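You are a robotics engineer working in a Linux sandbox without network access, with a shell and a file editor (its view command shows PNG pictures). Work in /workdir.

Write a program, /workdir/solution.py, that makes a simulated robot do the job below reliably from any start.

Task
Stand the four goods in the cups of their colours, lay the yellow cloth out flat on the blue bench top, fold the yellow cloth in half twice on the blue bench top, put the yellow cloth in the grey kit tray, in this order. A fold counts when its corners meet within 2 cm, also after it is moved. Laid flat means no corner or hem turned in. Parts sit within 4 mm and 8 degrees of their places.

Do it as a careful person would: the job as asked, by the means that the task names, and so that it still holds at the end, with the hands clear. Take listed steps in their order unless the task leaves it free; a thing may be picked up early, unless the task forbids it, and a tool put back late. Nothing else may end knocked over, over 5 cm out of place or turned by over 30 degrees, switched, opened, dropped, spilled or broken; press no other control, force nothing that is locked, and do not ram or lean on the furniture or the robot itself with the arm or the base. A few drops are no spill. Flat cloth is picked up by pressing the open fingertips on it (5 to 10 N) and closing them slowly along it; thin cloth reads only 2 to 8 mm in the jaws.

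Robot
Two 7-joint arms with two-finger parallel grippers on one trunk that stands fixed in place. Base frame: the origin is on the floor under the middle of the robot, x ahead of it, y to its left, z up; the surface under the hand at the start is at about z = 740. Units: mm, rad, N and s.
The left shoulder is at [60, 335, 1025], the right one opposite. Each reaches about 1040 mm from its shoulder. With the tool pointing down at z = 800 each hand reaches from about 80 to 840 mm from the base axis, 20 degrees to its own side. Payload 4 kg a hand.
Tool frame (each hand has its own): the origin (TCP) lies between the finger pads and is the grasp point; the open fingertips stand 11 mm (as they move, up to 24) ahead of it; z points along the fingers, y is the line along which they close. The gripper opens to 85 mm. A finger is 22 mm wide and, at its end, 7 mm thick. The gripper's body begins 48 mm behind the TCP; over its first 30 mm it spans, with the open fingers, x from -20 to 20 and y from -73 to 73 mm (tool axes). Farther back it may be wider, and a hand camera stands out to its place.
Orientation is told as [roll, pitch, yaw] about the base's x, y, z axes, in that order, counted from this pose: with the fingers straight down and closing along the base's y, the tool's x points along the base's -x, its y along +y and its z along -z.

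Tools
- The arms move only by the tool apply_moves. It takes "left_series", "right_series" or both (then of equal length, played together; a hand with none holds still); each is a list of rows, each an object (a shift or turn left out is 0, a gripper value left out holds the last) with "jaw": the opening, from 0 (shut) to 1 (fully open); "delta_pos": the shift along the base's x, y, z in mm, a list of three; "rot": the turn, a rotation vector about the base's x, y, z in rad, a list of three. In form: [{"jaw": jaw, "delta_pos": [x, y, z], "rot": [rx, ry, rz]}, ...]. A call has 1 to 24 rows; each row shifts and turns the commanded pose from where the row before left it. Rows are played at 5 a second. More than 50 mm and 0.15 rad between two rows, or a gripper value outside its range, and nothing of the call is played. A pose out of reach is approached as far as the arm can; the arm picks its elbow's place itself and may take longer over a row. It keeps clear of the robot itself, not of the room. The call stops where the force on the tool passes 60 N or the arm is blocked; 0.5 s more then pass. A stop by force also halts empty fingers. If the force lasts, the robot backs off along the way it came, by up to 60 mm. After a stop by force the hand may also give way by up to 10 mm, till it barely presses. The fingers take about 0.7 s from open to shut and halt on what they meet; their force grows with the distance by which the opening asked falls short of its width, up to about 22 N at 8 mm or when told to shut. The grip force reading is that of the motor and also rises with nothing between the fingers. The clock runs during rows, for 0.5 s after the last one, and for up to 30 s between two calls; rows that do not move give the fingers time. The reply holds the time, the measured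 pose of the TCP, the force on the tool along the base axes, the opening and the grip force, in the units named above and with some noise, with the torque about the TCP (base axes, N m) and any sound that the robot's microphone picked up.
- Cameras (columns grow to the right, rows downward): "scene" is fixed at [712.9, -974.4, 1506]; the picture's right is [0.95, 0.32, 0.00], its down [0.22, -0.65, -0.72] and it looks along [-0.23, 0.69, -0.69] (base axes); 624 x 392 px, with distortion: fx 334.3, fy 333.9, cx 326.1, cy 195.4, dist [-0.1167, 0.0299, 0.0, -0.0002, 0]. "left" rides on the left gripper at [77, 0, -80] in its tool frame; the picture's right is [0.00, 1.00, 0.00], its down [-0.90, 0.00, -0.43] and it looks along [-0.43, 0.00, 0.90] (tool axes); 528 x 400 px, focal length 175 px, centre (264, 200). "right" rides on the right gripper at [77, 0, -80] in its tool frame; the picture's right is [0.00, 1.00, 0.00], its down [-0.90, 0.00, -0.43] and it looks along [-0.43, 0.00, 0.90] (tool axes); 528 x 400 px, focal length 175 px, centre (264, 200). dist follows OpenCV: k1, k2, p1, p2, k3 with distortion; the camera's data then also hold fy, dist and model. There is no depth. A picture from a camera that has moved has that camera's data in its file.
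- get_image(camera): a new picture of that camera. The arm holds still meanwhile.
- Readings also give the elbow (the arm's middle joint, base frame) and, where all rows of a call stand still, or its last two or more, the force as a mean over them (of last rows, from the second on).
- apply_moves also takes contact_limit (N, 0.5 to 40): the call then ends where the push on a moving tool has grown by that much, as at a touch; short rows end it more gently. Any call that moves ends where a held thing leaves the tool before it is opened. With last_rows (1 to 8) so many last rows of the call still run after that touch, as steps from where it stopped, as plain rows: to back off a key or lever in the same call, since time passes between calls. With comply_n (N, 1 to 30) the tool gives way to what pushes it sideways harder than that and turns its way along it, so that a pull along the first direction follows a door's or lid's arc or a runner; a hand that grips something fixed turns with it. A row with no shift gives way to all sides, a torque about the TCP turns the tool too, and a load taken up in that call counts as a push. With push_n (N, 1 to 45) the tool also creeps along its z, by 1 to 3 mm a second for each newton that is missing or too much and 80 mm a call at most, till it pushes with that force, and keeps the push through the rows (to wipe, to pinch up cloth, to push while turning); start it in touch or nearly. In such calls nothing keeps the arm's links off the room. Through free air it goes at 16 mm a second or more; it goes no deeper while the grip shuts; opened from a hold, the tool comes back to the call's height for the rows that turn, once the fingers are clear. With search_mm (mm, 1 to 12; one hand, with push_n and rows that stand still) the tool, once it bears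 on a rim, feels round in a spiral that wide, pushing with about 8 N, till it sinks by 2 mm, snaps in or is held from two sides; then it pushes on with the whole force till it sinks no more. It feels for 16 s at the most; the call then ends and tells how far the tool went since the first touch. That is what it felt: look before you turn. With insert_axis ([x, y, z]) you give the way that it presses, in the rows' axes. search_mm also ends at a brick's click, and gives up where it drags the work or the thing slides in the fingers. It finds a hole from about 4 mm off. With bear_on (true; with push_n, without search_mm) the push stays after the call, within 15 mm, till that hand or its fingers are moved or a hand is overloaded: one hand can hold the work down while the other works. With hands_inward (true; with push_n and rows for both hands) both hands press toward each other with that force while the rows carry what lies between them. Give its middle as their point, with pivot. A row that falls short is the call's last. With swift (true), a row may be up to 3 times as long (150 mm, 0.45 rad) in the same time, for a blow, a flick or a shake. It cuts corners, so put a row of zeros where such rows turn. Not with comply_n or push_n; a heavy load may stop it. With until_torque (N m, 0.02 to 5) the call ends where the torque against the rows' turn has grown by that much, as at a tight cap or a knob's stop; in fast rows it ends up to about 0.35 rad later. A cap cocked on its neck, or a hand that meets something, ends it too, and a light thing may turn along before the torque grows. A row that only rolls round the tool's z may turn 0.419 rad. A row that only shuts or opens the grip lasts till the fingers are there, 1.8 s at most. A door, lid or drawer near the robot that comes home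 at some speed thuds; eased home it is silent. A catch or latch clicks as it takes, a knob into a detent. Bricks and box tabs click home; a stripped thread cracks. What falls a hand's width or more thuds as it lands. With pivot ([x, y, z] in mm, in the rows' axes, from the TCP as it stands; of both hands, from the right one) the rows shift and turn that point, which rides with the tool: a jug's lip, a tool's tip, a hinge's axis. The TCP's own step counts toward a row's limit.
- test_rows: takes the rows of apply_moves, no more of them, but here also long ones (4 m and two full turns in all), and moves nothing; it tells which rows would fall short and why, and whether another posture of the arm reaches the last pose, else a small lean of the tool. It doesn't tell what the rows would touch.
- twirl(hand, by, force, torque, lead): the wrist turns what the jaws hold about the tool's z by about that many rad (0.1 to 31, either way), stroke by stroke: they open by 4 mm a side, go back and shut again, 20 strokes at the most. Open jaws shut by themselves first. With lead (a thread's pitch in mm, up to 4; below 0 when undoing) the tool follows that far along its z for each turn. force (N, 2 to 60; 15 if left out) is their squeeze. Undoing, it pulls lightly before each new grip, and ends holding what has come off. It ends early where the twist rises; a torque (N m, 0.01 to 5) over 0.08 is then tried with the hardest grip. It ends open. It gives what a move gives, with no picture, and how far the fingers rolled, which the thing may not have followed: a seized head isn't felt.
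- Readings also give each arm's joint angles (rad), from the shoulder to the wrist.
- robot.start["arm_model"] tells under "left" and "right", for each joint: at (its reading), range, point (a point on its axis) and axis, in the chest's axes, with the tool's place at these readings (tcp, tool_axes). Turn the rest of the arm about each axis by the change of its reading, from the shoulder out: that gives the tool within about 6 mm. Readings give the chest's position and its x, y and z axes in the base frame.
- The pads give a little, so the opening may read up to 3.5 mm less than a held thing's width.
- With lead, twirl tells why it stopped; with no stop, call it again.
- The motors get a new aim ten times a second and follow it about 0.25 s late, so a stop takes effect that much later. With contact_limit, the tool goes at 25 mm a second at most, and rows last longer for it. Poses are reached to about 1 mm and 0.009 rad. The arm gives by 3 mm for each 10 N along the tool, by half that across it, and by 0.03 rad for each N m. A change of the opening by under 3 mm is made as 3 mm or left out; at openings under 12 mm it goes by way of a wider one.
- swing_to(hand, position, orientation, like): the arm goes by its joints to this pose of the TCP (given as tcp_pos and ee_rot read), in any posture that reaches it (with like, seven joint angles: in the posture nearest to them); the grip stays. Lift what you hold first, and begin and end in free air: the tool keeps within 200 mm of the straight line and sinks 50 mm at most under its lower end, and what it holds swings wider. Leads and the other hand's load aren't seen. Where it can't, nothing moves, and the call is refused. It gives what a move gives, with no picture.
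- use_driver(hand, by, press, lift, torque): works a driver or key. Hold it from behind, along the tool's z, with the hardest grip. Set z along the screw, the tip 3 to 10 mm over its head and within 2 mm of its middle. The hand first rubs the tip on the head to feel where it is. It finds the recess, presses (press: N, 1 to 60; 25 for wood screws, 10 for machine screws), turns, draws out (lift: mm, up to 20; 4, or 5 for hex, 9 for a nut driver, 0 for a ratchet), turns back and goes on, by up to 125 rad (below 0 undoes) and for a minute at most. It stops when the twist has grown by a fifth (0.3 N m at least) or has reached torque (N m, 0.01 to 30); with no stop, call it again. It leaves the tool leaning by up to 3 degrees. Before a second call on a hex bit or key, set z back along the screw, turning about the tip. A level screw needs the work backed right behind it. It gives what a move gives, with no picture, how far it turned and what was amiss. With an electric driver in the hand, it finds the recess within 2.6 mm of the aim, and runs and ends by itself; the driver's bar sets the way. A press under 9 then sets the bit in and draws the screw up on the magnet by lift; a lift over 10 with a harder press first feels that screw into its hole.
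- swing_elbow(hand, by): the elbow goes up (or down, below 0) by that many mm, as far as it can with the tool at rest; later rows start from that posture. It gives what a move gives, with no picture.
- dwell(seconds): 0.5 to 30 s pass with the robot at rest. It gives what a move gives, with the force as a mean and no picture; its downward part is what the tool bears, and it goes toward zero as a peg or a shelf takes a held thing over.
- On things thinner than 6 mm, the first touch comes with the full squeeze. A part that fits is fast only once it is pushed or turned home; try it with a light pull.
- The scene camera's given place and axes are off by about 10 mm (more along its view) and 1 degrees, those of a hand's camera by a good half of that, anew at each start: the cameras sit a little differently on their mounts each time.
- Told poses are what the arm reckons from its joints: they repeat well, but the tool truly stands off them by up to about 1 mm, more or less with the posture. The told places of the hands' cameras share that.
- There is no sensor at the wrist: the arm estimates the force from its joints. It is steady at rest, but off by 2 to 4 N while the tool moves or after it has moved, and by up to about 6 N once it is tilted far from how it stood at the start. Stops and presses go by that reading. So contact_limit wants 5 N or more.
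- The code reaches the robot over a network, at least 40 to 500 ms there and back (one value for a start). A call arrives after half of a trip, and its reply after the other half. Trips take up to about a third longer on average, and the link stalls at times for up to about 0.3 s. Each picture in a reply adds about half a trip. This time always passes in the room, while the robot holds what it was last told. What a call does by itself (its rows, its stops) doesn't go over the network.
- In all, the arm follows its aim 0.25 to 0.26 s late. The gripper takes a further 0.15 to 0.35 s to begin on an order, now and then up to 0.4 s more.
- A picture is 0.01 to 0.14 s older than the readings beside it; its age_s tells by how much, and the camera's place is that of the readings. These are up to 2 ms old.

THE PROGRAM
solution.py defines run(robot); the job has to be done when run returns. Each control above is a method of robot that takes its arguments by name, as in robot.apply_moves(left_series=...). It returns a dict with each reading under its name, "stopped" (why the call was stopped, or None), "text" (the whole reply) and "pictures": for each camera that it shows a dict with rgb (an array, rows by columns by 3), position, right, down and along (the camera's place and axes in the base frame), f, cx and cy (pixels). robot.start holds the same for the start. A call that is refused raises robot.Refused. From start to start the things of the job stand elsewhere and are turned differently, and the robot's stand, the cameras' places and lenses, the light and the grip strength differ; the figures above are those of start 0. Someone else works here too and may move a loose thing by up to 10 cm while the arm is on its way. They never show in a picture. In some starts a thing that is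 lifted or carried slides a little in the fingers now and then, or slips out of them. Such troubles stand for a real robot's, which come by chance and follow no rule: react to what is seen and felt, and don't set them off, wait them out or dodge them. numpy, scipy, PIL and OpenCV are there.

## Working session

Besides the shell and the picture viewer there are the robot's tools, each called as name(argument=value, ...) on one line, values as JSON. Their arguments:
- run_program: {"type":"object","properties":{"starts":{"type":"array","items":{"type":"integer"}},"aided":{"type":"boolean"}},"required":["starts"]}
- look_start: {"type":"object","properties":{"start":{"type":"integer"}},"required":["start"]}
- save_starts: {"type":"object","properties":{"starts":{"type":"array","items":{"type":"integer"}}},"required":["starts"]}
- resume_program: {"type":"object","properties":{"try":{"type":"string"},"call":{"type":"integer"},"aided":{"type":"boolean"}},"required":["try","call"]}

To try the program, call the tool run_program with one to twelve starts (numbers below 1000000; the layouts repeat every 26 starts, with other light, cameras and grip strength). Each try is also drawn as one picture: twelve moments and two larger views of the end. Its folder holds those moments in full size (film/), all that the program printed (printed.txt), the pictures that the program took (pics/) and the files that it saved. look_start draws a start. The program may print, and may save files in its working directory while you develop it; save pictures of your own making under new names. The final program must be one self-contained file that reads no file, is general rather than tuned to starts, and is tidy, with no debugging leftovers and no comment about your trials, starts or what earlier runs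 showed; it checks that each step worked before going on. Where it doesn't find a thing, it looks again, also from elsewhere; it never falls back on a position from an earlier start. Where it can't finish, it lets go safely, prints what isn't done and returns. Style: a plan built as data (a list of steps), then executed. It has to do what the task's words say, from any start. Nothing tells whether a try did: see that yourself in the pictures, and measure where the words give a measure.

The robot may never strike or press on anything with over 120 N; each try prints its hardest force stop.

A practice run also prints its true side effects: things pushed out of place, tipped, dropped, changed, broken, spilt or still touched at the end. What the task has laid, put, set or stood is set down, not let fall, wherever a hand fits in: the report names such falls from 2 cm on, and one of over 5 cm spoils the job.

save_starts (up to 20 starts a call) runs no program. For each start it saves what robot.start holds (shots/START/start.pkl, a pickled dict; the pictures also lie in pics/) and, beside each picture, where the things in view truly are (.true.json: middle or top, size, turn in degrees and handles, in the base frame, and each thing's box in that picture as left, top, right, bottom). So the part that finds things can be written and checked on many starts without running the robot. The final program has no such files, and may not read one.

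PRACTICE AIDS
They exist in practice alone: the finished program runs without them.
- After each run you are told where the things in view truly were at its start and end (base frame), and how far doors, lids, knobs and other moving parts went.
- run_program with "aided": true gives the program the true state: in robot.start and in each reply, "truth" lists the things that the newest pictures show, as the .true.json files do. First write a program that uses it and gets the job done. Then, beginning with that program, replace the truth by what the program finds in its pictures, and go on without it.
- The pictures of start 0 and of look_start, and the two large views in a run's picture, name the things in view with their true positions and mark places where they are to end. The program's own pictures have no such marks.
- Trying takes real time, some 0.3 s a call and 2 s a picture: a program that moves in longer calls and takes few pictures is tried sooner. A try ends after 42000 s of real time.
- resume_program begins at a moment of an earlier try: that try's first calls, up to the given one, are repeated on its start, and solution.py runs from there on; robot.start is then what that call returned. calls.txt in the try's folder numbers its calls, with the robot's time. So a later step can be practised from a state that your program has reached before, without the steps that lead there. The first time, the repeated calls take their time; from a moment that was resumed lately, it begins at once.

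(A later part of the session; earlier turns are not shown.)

run_program(starts=[64,65,66,67,68,69,70,71,72,73,74,75], aided=true)

```text
start 64: the program ran to its end; ended at 902 s after 445 calls; force stops 0; side effects: ck cloth is still touched; picture: runs/027_start64/film.png
truly, at the start (base frame, mm): teal spray bottle middle [655.0, 109.0, 794.0], turned -40.0 degrees; orange keyboard brush middle [593.0, -32.0, 779.0], turned 96.0 degrees; red air blower middle [764.0, -57.0, 796.0], turned 41.0 degrees; purple swab tube middle [395.0, -7.0, 786.0], turned 70.0 degrees; yellow cloth middle [595.0, 271.0, 760.0], its own corners [[552.0, 288.0, 741.0], [593.0, 195.0, 741.0], [553.0, 233.0, 779.0], [686.0, 379.0, 744.0]], 22% lying open; blue bench top top [605.0, 95.0, 740.0], turned -90.0 degrees; grey kit tray top [479.0, -195.0, 744.0], turned -90.0 degrees; grey kit tray middle [515.0, -195.0, 755.0], turned -90.0 degrees
truly, at the end (base frame, mm): teal spray bottle middle [622.0, -116.0, 798.0], turned 145.0 degrees; orange keyboard brush middle [622.0, -166.0, 783.0], turned 82.0 degrees; red air blower middle [622.0, -220.0, 800.0], turned -130.0 degrees; purple swab tube middle [622.0, -277.0, 790.0], turned 21.0 degrees; yellow cloth middle [454.0, 283.0, 753.0], its own corners [[490.0, 224.0, 741.0], [495.0, 388.0, 741.0], [439.0, 287.0, 744.0], [497.0, 106.0, 741.0]], 41% lying open; blue bench top top [605.0, 95.0, 740.0], turned -90.0 degrees; grey kit tray top [479.0, -195.0, 744.0], turned -90.0 degrees; red scrap tray middle [585.0, -670.0, 754.0], turned -90.0 degrees; grey kit tray middle [515.0, -195.0, 755.0], turned -90.0 degrees
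CRASH

start 65: the program ran to its end; ended at 901 s after 372 calls; force stops 0; side effects: ck cloth is still touched; picture: runs/027_start65/film.png
truly, at the start (base frame, mm): teal spray bottle middle [686.0, -132.0, 794.0], turned 143.0 degrees; orange keyboard brush middle [529.0, -163.0, 779.0], turned -151.0 degrees; red air blower middle [427.0, -151.0, 796.0], turned 132.0 degrees; purple swab tube middle [617.0, -141.0, 786.0], turned 125.0 degrees; yellow cloth middle [583.0, 131.0, 760.0], its own corners [[540.0, 103.0, 741.0], [613.0, 41.0, 741.0], [538.0, 77.0, 781.0], [644.0, 225.0, 744.0]], 21% lying open; blue bench top top [655.0, -55.0, 740.0], turned -90.0 degrees; grey kit tray top [529.0, -345.0, 744.0], turned -90.0 degrees; grey kit tray middle [565.0, -345.0, 755.0], turned -90.0 degrees
truly, at the end (base frame, mm): teal spray bottle middle [671.0, -265.0, 798.0], turned 131.0 degrees; orange keyboard brush middle [671.0, -317.0, 783.0], turned -169.0 degrees; red air blower middle [670.0, -369.0, 800.0], turned -103.0 degrees; purple swab tube middle [671.0, -427.0, 790.0], turned 63.0 degrees; yellow cloth middle [797.0, 47.0, 970.0], its own corners [[780.0, 187.0, 990.0], [824.0, 45.0, 843.0], [798.0, -160.0, 1010.0], [786.0, 24.0, 855.0]], 18% lying open; blue bench top top [655.0, -55.0, 740.0], turned -90.0 degrees; grey kit tray top [529.0, -345.0, 744.0], turned -90.0 degrees; grey kit tray middle [565.0, -345.0, 755.0], turned -90.0 degrees
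CRASH

start 66: the program ran to its end; ended at 900 s after 424 calls; force stops 0; side effects: ck cloth is still touched; picture: runs/027_start66/film.png
truly, at the start (base frame, mm): teal spray bottle middle [811.0, -53.0, 794.0], turned 133.0 degrees; orange keyboard brush middle [524.0, -102.0, 779.0], turned 43.0 degrees; red air blower middle [426.0, 30.0, 796.0], turned -60.0 degrees; purple swab tube middle [660.0, -46.0, 786.0], turned 167.0 degrees; yellow cloth middle [527.0, 192.0, 759.0], its own corners [[497.0, 177.0, 741.0], [581.0, 122.0, 741.0], [487.0, 145.0, 772.0], [559.0, 321.0, 744.0]], 22% lying open; blue bench top top [655.0, -5.0, 740.0], turned -90.0 degrees; grey kit tray top [529.0, -295.0, 744.0], turned -90.0 degrees; grey kit tray middle [565.0, -295.0, 755.0], turned -90.0 degrees
truly, at the end (base frame, mm): teal spray bottle middle [671.0, -218.0, 798.0], turned -15.0 degrees; orange keyboard brush middle [672.0, -267.0, 783.0], turned 26.0 degrees; red air blower middle [671.0, -320.0, 800.0], turned 85.0 degrees; purple swab tube middle [671.0, -377.0, 790.0], turned 138.0 degrees; yellow cloth middle [529.0, -115.0, 790.0], its own corners [[617.0, -83.0, 741.0], [599.0, -85.0, 759.0], [599.0, -69.0, 744.0], [605.0, -68.0, 743.0]], 15% lying open; blue bench top top [655.0, -5.0, 740.0], turned -90.0 degrees; grey kit tray top [529.0, -295.0, 744.0], turned -90.0 degrees; grey kit tray middle [565.0, -295.0, 755.0], turned -90.0 degrees
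CRASH

start 67: the program ran to its end; ended at 903 s after 375 calls; force stops 0; side effects: ck cloth is still touched; picture: runs/027_start67/film.png
truly, at the start (base frame, mm): teal spray bottle middle [746.0, -191.0, 794.0], turned 146.0 degrees; orange keyboard brush middle [544.0, -49.0, 779.0], turned 50.0 degrees; red air blower middle [670.0, -112.0, 796.0], turned 5.0 degrees; purple swab tube middle [431.0, -112.0, 786.0], turned -174.0 degrees; yellow cloth middle [556.0, 253.0, 764.0], its own corners [[506.0, 234.0, 742.0], [565.0, 178.0, 741.0], [491.0, 220.0, 760.0], [631.0, 355.0, 741.0]], 20% lying open; blue bench top top [605.0, -5.0, 740.0], turned -90.0 degrees; grey kit tray top [479.0, -295.0, 744.0], turned -90.0 degrees; grey kit tray middle [515.0, -295.0, 755.0], turned -90.0 degrees
truly, at the end (base frame, mm): teal spray bottle middle [621.0, -216.0, 798.0], turned -3.0 degrees; orange keyboard brush middle [622.0, -267.0, 783.0], turned 27.0 degrees; red air blower middle [622.0, -320.0, 800.0], turned 23.0 degrees; purple swab tube middle [622.0, -376.0, 790.0], turned 151.0 degrees; yellow cloth middle [482.0, 96.0, 843.0], its own corners [[473.0, 88.0, 929.0], [446.0, 88.0, 741.0], [457.0, 3.0, 741.0], [469.0, 109.0, 935.0]], 14% lying open; blue bench top top [605.0, -5.0, 740.0], turned -90.0 degrees; grey kit tray top [479.0, -295.0, 744.0], turned -90.0 degrees; grey kit tray middle [515.0, -295.0, 755.0], turned -90.0 degrees; red scrap tray middle [585.0, -770.0, 754.0], turned -90.0 degrees
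CRASH

start 68: the program ran to its end; ended at 904 s after 336 calls; force stops 0; side effects: none; picture: runs/027_start68/film.png
truly, at the start (base frame, mm): teal spray bottle middle [603.0, -130.0, 794.0], turned 12.0 degrees; orange keyboard brush middle [453.0, -68.0, 779.0], turned 108.0 degrees; red air blower middle [515.0, -25.0, 796.0], turned 63.0 degrees; purple swab tube middle [290.0, -95.0, 786.0], turned -126.0 degrees; yellow cloth middle [408.0, 183.0, 764.0], its own corners [[361.0, 175.0, 741.0], [419.0, 99.0, 741.0], [348.0, 143.0, 758.0], [491.0, 298.0, 742.0]], 21% lying open; blue bench top top [505.0, -5.0, 740.0], turned -90.0 degrees; grey kit tray top [379.0, -295.0, 744.0], turned -90.0 degrees; grey kit tray middle [415.0, -295.0, 755.0], turned -90.0 degrees
truly, at the end (base frame, mm): teal spray bottle middle [521.0, -216.0, 798.0], turned 6.0 degrees; orange keyboard brush middle [521.0, -266.0, 783.0], turned 48.0 degrees; red air blower middle [521.0, -320.0, 800.0], turned 41.0 degrees; purple swab tube middle [521.0, -376.0, 790.0], turned -171.0 degrees; yellow cloth middle [497.0, 66.0, 743.0], its own corners [[407.0, 232.0, 744.0], [420.0, -49.0, 746.0], [604.0, -64.0, 744.0], [650.0, 184.0, 741.0]], 81% lying open; blue bench top top [505.0, -5.0, 740.0], turned -90.0 degrees; grey kit tray top [379.0, -295.0, 744.0], turned -90.0 degrees; grey kit tray middle [415.0, -295.0, 755.0], turned -90.0 degrees; red scrap tray middle [485.0, -770.0, 754.0], turned -90.0 degrees
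CRASH

start 69: the program ran to its end; ended at 902 s after 402 calls; force stops 0; side effects: none; picture: runs/027_start69/film.png
truly, at the start (base frame, mm): teal spray bottle middle [418.0, -161.0, 794.0], turned -56.0 degrees; orange keyboard brush middle [799.0, -159.0, 779.0], turned -144.0 degrees; red air blower middle [596.0, -70.0, 796.0], turned -103.0 degrees; purple swab tube middle [596.0, -175.0, 786.0], turned -103.0 degrees; yellow cloth middle [515.0, 73.0, 765.0], its own corners [[482.0, 45.0, 741.0], [582.0, 7.0, 741.0], [504.0, -13.0, 742.0], [533.0, 178.0, 742.0]], 18% lying open; blue bench top top [605.0, -55.0, 740.0], turned -90.0 degrees; grey kit tray top [479.0, -345.0, 744.0], turned -90.0 degrees; grey kit tray middle [515.0, -345.0, 755.0], turned -90.0 degrees
truly, at the end (base frame, mm): teal spray bottle middle [622.0, -265.0, 798.0], turned -75.0 degrees; orange keyboard brush middle [621.0, -316.0, 783.0], turned 147.0 degrees; red air blower middle [621.0, -370.0, 800.0], turned -104.0 degrees; purple swab tube middle [622.0, -427.0, 790.0], turned -129.0 degrees; yellow cloth middle [477.0, -337.0, 750.0], its own corners [[547.0, -242.0, 750.0], [543.0, -271.0, 749.0], [556.0, -278.0, 758.0], [550.0, -254.0, 748.0]], 27% lying open; blue bench top top [605.0, -55.0, 740.0], turned -90.0 degrees; grey kit tray top [479.0, -345.0, 744.0], turned -90.0 degrees; grey kit tray middle [515.0, -345.0, 755.0], turned -90.0 degrees; red scrap tray middle [585.0, -820.0, 754.0], turned -90.0 degrees
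CRASH

start 70: the program ran to its end; ended at 901 s after 360 calls; force stops 0; side effects: none; picture: runs/027_start70/film.png
truly, at the start (base frame, mm): teal spray bottle middle [466.0, 0.0, 794.0], turned 38.0 degrees; orange keyboard brush middle [671.0, -139.0, 779.0], turned 75.0 degrees; red air blower middle [301.0, -126.0, 796.0], turned 85.0 degrees; purple swab tube middle [510.0, -88.0, 786.0], turned -134.0 degrees; yellow cloth middle [399.0, 237.0, 761.0], its own corners [[362.0, 213.0, 741.0], [437.0, 145.0, 741.0], [374.0, 153.0, 741.0], [444.0, 344.0, 743.0]], 22% lying open; blue bench top top [505.0, -5.0, 740.0], turned -90.0 degrees; grey kit tray top [379.0, -295.0, 744.0], turned -90.0 degrees; grey kit tray middle [415.0, -295.0, 755.0], turned -90.0 degrees
truly, at the end (base frame, mm): teal spray bottle middle [520.0, -217.0, 798.0], turned 12.0 degrees; orange keyboard brush middle [522.0, -267.0, 783.0], turned 65.0 degrees; red air blower middle [521.0, -320.0, 800.0], turned 58.0 degrees; purple swab tube middle [521.0, -376.0, 790.0], turned -179.0 degrees; yellow cloth middle [549.0, 34.0, 742.0], its own corners [[701.0, 195.0, 744.0], [397.0, 178.0, 751.0], [397.0, -123.0, 741.0], [708.0, -118.0, 747.0]], 97% lying open; blue bench top top [505.0, -5.0, 740.0], turned -90.0 degrees; grey kit tray top [379.0, -295.0, 744.0], turned -90.0 degrees; grey kit tray middle [415.0, -295.0, 755.0], turned -90.0 degrees; red scrap tray middle [485.0, -770.0, 754.0], turned -90.0 degrees
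CRASH

start 71: the program ran to its end; ended at 905 s after 333 calls; force stops 0; side effects: ck cloth is still touched; picture: runs/027_start71/film.png
truly, at the start (base frame, mm): teal spray bottle middle [709.0, -114.0, 794.0], turned 84.0 degrees; orange keyboard brush middle [563.0, -12.0, 779.0], turned -163.0 degrees; red air blower middle [535.0, -173.0, 796.0], turned -98.0 degrees; purple swab tube middle [653.0, -39.0, 786.0], turned 87.0 degrees; yellow cloth middle [686.0, 120.0, 763.0], its own corners [[638.0, 102.0, 741.0], [715.0, 33.0, 741.0], [650.0, 37.0, 754.0], [720.0, 251.0, 741.0]], 22% lying open; blue bench top top [705.0, -55.0, 740.0], turned -90.0 degrees; grey kit tray top [579.0, -345.0, 744.0], turned -90.0 degrees; grey kit tray middle [615.0, -345.0, 755.0], turned -90.0 degrees
truly, at the end (base frame, mm): teal spray bottle middle [722.0, -269.0, 798.0], turned 71.0 degrees; orange keyboard brush middle [722.0, -319.0, 783.0], turned 172.0 degrees; red air blower middle [722.0, -372.0, 800.0], turned -129.0 degrees; purple swab tube middle [720.0, -430.0, 790.0], turned 52.0 degrees; yellow cloth middle [616.0, -6.0, 745.0], its own corners [[738.0, -170.0, 745.0], [467.0, -107.0, 759.0], [514.0, -4.0, 752.0], [756.0, 130.0, 750.0]], 69% lying open; blue bench top top [705.0, -55.0, 740.0], turned -90.0 degrees; grey kit tray top [579.0, -347.0, 744.0], turned -90.0 degrees; grey kit tray middle [615.0, -347.0, 755.0], turned -90.0 degrees
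CRASH

start 72: the program ran to its end; ended at 902 s after 369 calls; force stops 0; side effects: ck cloth is still touched; picture: runs/027_start72/film.png
truly, at the start (base frame, mm): teal spray bottle middle [552.0, -98.0, 794.0], turned 58.0 degrees; orange keyboard brush middle [649.0, -198.0, 779.0], turned 40.0 degrees; red air blower middle [716.0, -110.0, 796.0], turned -22.0 degrees; purple swab tube middle [446.0, -132.0, 786.0], turned 47.0 degrees; yellow cloth middle [496.0, 139.0, 764.0], its own corners [[451.0, 137.0, 741.0], [500.0, 55.0, 741.0], [439.0, 90.0, 762.0], [564.0, 252.0, 742.0]], 21% lying open; blue bench top top [605.0, -55.0, 740.0], turned -90.0 degrees; grey kit tray top [479.0, -345.0, 744.0], turned -90.0 degrees; grey kit tray middle [515.0, -345.0, 755.0], turned -90.0 degrees
truly, at the end (base frame, mm): teal spray bottle middle [622.0, -265.0, 798.0], turned 38.0 degrees; orange keyboard brush middle [622.0, -317.0, 783.0], turned 28.0 degrees; red air blower middle [622.0, -370.0, 800.0], turned 117.0 degrees; purple swab tube middle [622.0, -426.0, 790.0], turned 10.0 degrees; yellow cloth middle [364.0, 34.0, 752.0], its own corners [[351.0, -71.0, 757.0], [436.0, 148.0, 753.0], [394.0, 117.0, 772.0], [372.0, -79.0, 744.0]], 25% lying open; blue bench top top [605.0, -55.0, 740.0], turned -90.0 degrees; grey kit tray top [479.0, -345.0, 744.0], turned -90.0 degrees; grey kit tray middle [515.0, -345.0, 755.0], turned -90.0 degrees
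CRASH

start 73: the program ran to its end; ended at 903 s after 356 calls; force stops 0; side effects: none; picture: runs/027_start73/film.png
truly, at the start (base frame, mm): teal spray bottle middle [700.0, -122.0, 794.0], turned 147.0 degrees; orange keyboard brush middle [503.0, 16.0, 779.0], turned -103.0 degrees; red air blower middle [689.0, 27.0, 796.0], turned -130.0 degrees; purple swab tube middle [636.0, -126.0, 786.0], turned -168.0 degrees; yellow cloth middle [602.0, 119.0, 762.0], its own corners [[570.0, 90.0, 741.0], [669.0, 56.0, 741.0], [557.0, 54.0, 767.0], [622.0, 254.0, 741.0]], 20% lying open; blue bench top top [705.0, -5.0, 740.0], turned -90.0 degrees; grey kit tray top [579.0, -295.0, 744.0], turned -90.0 degrees; grey kit tray middle [615.0, -295.0, 755.0], turned -90.0 degrees
truly, at the end (base frame, mm): teal spray bottle middle [721.0, -216.0, 798.0], turned 139.0 degrees; orange keyboard brush middle [721.0, -266.0, 783.0], turned -136.0 degrees; red air blower middle [721.0, -320.0, 800.0], turned 167.0 degrees; purple swab tube middle [722.0, -376.0, 790.0], turned 135.0 degrees; yellow cloth middle [518.0, 43.0, 746.0], its own corners [[612.0, 10.0, 744.0], [504.0, -131.0, 754.0], [691.0, 79.0, 746.0], [442.0, 227.0, 766.0]], 57% lying open; blue bench top top [705.0, -5.0, 740.0], turned -90.0 degrees; grey kit tray top [579.0, -295.0, 744.0], turned -90.0 degrees; grey kit tray middle [615.0, -295.0, 755.0], turned -90.0 degrees; red scrap tray middle [685.0, -770.0, 754.0], turned -90.0 degrees
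CRASH

start 74: the program ran to its end; ended at 901 s after 373 calls; force stops 0; side effects: ck cloth is still touched; picture: runs/027_start74/film.png
truly, at the start (base frame, mm): teal spray bottle middle [812.0, -75.0, 794.0], turned -102.0 degrees; orange keyboard brush middle [613.0, 81.0, 779.0], turned 65.0 degrees; red air blower middle [604.0, -71.0, 796.0], turned 44.0 degrees; purple swab tube middle [517.0, 5.0, 786.0], turned -179.0 degrees; yellow cloth middle [572.0, 257.0, 760.0], its own corners [[529.0, 252.0, 741.0], [616.0, 208.0, 741.0], [641.0, 169.0, 781.0], [604.0, 389.0, 743.0]], 26% lying open; blue bench top top [655.0, 45.0, 740.0], turned -90.0 degrees; grey kit tray top [529.0, -245.0, 744.0], turned -90.0 degrees; grey kit tray middle [565.0, -245.0, 755.0], turned -90.0 degrees
truly, at the end (base frame, mm): teal spray bottle middle [671.0, -165.0, 798.0], turned -82.0 degrees; orange keyboard brush middle [672.0, -217.0, 783.0], turned 39.0 degrees; red air blower middle [672.0, -270.0, 800.0], turned -102.0 degrees; purple swab tube middle [671.0, -327.0, 790.0], turned 132.0 degrees; yellow cloth middle [469.0, -117.0, 1088.0], its own corners [[527.0, -97.0, 1087.0], [514.0, -144.0, 1001.0], [534.0, -140.0, 1037.0], [529.0, -96.0, 1078.0]], 11% lying open; blue bench top top [655.0, 45.0, 740.0], turned -90.0 degrees; grey kit tray top [529.0, -245.0, 744.0], turned -90.0 degrees; grey kit tray middle [565.0, -245.0, 755.0], turned -90.0 degrees; red scrap tray middle [635.0, -720.0, 754.0], turned -90.0 degrees
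CRASH

start 75: the program ran to its end; ended at 902 s after 384 calls; force stops 0; side effects: none; picture: runs/027_start75/film.png
truly, at the start (base frame, mm): teal spray bottle middle [598.0, -187.0, 794.0], turned 101.0 degrees; orange keyboard brush middle [448.0, 2.0, 779.0], turned -44.0 degrees; red air blower middle [463.0, -69.0, 796.0], turned 69.0 degrees; purple swab tube middle [518.0, 19.0, 786.0], turned -38.0 degrees; yellow cloth middle [469.0, 121.0, 763.0], its own corners [[434.0, 86.0, 741.0], [513.0, 37.0, 741.0], [440.0, 61.0, 777.0], [493.0, 231.0, 741.0]], 21% lying open; blue bench top top [505.0, -5.0, 740.0], turned -90.0 degrees; grey kit tray top [379.0, -295.0, 744.0], turned -90.0 degrees; grey kit tray middle [415.0, -295.0, 755.0], turned -90.0 degrees
truly, at the end (base frame, mm): teal spray bottle middle [521.0, -216.0, 798.0], turned 99.0 degrees; orange keyboard brush middle [521.0, -265.0, 783.0], turned 3.0 degrees; red air blower middle [521.0, -319.0, 800.0], turned 48.0 degrees; purple swab tube middle [521.0, -377.0, 790.0], turned -81.0 degrees; yellow cloth middle [379.0, -285.0, 751.0], its own corners [[311.0, -219.0, 757.0], [295.0, -223.0, 745.0], [301.0, -192.0, 745.0], [313.0, -217.0, 748.0]], 28% lying open; blue bench top top [505.0, -5.0, 740.0], turned -90.0 degrees; grey kit tray top [379.0, -295.0, 744.0], turned -90.0 degrees; grey kit tray middle [415.0, -295.0, 755.0], turned -90.0 degrees; red scrap tray middle [485.0, -770.0, 754.0], turned -90.0 degrees
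CRASH
```

```bash
cd /workdir && ls dev exp src && python dev/story.py 027
```

```text
dev:
base0.py
build.sh
cal0.py
cal1.py
col0.py
cstat.py
e_pic.pkl
e_tcp.pkl
fix005.pkl
folds.py
hook.py
ik.pkl
ik2.py
ikdata.py
ikfit.py
lib.py
lim.py
mkstate.py
mock.py
mont.py
prof0.py
seq.py
show.py
side.py
story.py
sum.sh
summ.py
t_blunt.py
t_cal.py
t_catch.py
t_comf.py
t_fallen.py
t_flat.py
t_hover.py
t_kind.py
t_loc.py
t_match.py
t_out.py
t_plan.py
t_policy.py
t_prof.py
t_sag.py
t_seat.py
t_slide.py
t_stage.py
t_stroke.py
t_tilt.py
t_tr.py
tile.py
tops.py
worst.py
zoom.py

exp:
base.py
dbg.py
e1.py
m1.py
m2.py
m3.py
m4.py
m5.py
m6.py
r0.py
r1.py
r2.py
r3.py
state.py
v1.py
v2.py
v3.py
v4.py

src:
10_head.py
20_arms.py
30_views.py
40_scene.py
45_goods_seen.py
50_job.py
60_goods.py
62_goods_plan.py
64_goods_move.py
70_cloth_seen.py
72_cloth_hands.py
73_smooth.py
74_spread.py
76_fold.py
90_plan.py
start64 t172-883  S23 T38 L54 E83 w86 w86 E96 w100{8} g100{7} b100{6} g100{6,1,2,7} g100{5} b100{5} U79 E95 w<439>100{3,3,2,4} F[4,9] F[38] S[25] -!!again.27 T26 T42 L51 E95 w98{3,2,6} g98{5} b<434>98{5,1} F[8,29] F[32] S[43] -!!again.28
start65 t153-875  S21 T39 L41 E69 E90 w94 w98{2} g98 b98{6} g98{2,6} g<423>99{2,2} F[4,27] F[45] S[41] -!!again.26 T39 L33 T37 L35 E29 L24 E35 T37 T33 L31 T45 T33 L32 E68
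start66 t166-870  S22 T50 L52 E81 L58 E90 w99{6} g<441>99{4,3,-0,0} F[6,9] F[59] -!!the_fold_is_uneven.27 T27 T25 T31 T38 L37 E76 w87 w97{2,3,-0,10} g97{10} b98{10} g98{10} U76 E95 w99{3,3,2,8} g99{9} b99{5} g<438>99{5} F[11,13] F[22]
start67 t179-877  start!stopped_in_row_5_(righ20 T36 L34 E65 L45 edgeMISS45 E94 w98{1,1,11} g98{7} b<439>99{1,2} F[10,23] F[33] S[37] -!!the_folds_have_shifted.27 T24 T55 L53 E93 w98{6} g<424>97{2,3,0,2} F[15,21] F[35] -!!the_fold_is_uneven.27 T16 T15 T18 T26
start68 t218-883  start!it_does_not_go_into_it22 T51 L56 E75 w84 E96 w100{0,1,1,12} g101{11} b101{7} g100{7} U79 edge!the_cloth_slipped_out_34 T37 L32 E29 L33 T33 L58 E78 w82 E74 w80 E79 w83 E76
start69 t193-894  start!stopped_in_row_7_(righ18 T21 T39 L35 E46 L36 tipMISS36 tip!stopped_in_row_3_(left36 T30 L38 E66 E89 w98{-4,2,1,9} g98{9} b98{10} g98{10} U78 E92 w98 w99{11} g99{11} b<432>99{5,1,2,0} F[8,10] F[26] S[38] -!!again.29 tip!stopped_in_row_9_(left29 tip!stopped_in_row_9_(left29 tip!stopped_in_row_9_(left29 tip!stopped_in_row_9_(left29 tip!stopped_in_row_9_(left29 tip!stopped_in_row_10_(lef29 tip!stopped_in_row_9_(left29 tip!stopped_in_row_9_(left!!the_cloth_does_not_lie_fl29 tip!stopped_in_row_9_(left29
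start70 t144-888  S22 T41 L38 E61 edgeMISS61 edgeMISS62 E87 w91 w96 w94 w95{2,2,2,6} g95{6} b95{6} g95{6} U76 E92 w100{7} g<443>100{3,3,2,2} F[4,13] F[35] S[32] -!!again.26 T28 T38 L55 E91 w97{10} g97{6} b97{4,3,3}
start71 t189-886  start!stopped_in_row_5_(righ22 T43 L49 T37 L28 E43 L45 E82 E86 w82 E91 w95 w98{2} g99{2,-1,6} g<440>99{4} F[9,13] F[34] S[45] -!!again.29 T39 L41 E69 T40 L50 edgeMISS49 E71
start72 t172-882  start!stopped_in_row_5_(righ21 T32 L37 E63 E96 w<437>99{4,4,0,5} F[6,8] F[43] S[37] -!!again.27 T38 L50 E76 w78 E95 w98 w97 w<434>98{2,2,4,2} F[10,12] F[21] S[23] -!!again.26 T16 T25 T27 T29 L23
start73 t126-871  S21 T45 L58 E81 E95 w100{3,1,3,6} g<439>99{2} F[6,6] F[47] -!!the_fold_is_uneven.28 T36 L47 E63 E60 E69 T51 length!stopped_in_row_4_(righ54 T48 L60 E92 w<441>98{1,1,0,0} F[4,8] F[23] S[41] -!!again.29 T40 T41 T43
start74 t146-882  S27 T41 L46 E68 E65 E68 T37 L57 E94 w97 w<435>99{1,3,3,1} F[8,16] F[41] S[29] -!!again.27 T24 T36 L49 E81 E93 w98{3,1,2,7} g<430>97{4} F[2,8] F[37] S[36] -!!again.28
start75 t128-898  S21 T40 L46 edgeMISS46 E<432>98{4,2,-0,4} F[8,9] F[45] -!!the_fold_is_uneven.27 T22 T39 L31 E31 L30 E31 T29 T20 T26 T40 length!stopped_in_row_19_(lef56 E84 w96 w96 w98{10} g98{9} b98{4,-0,5} g<434>98{4,0} F[7,15] F[33] S[32] -!!the_cloth_is_not_all_in_t30 tip!stopped_in_row_6_(left29 tip!stopped_in_row_6_(left29 tip!stopped_in_row_6_(left29
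```

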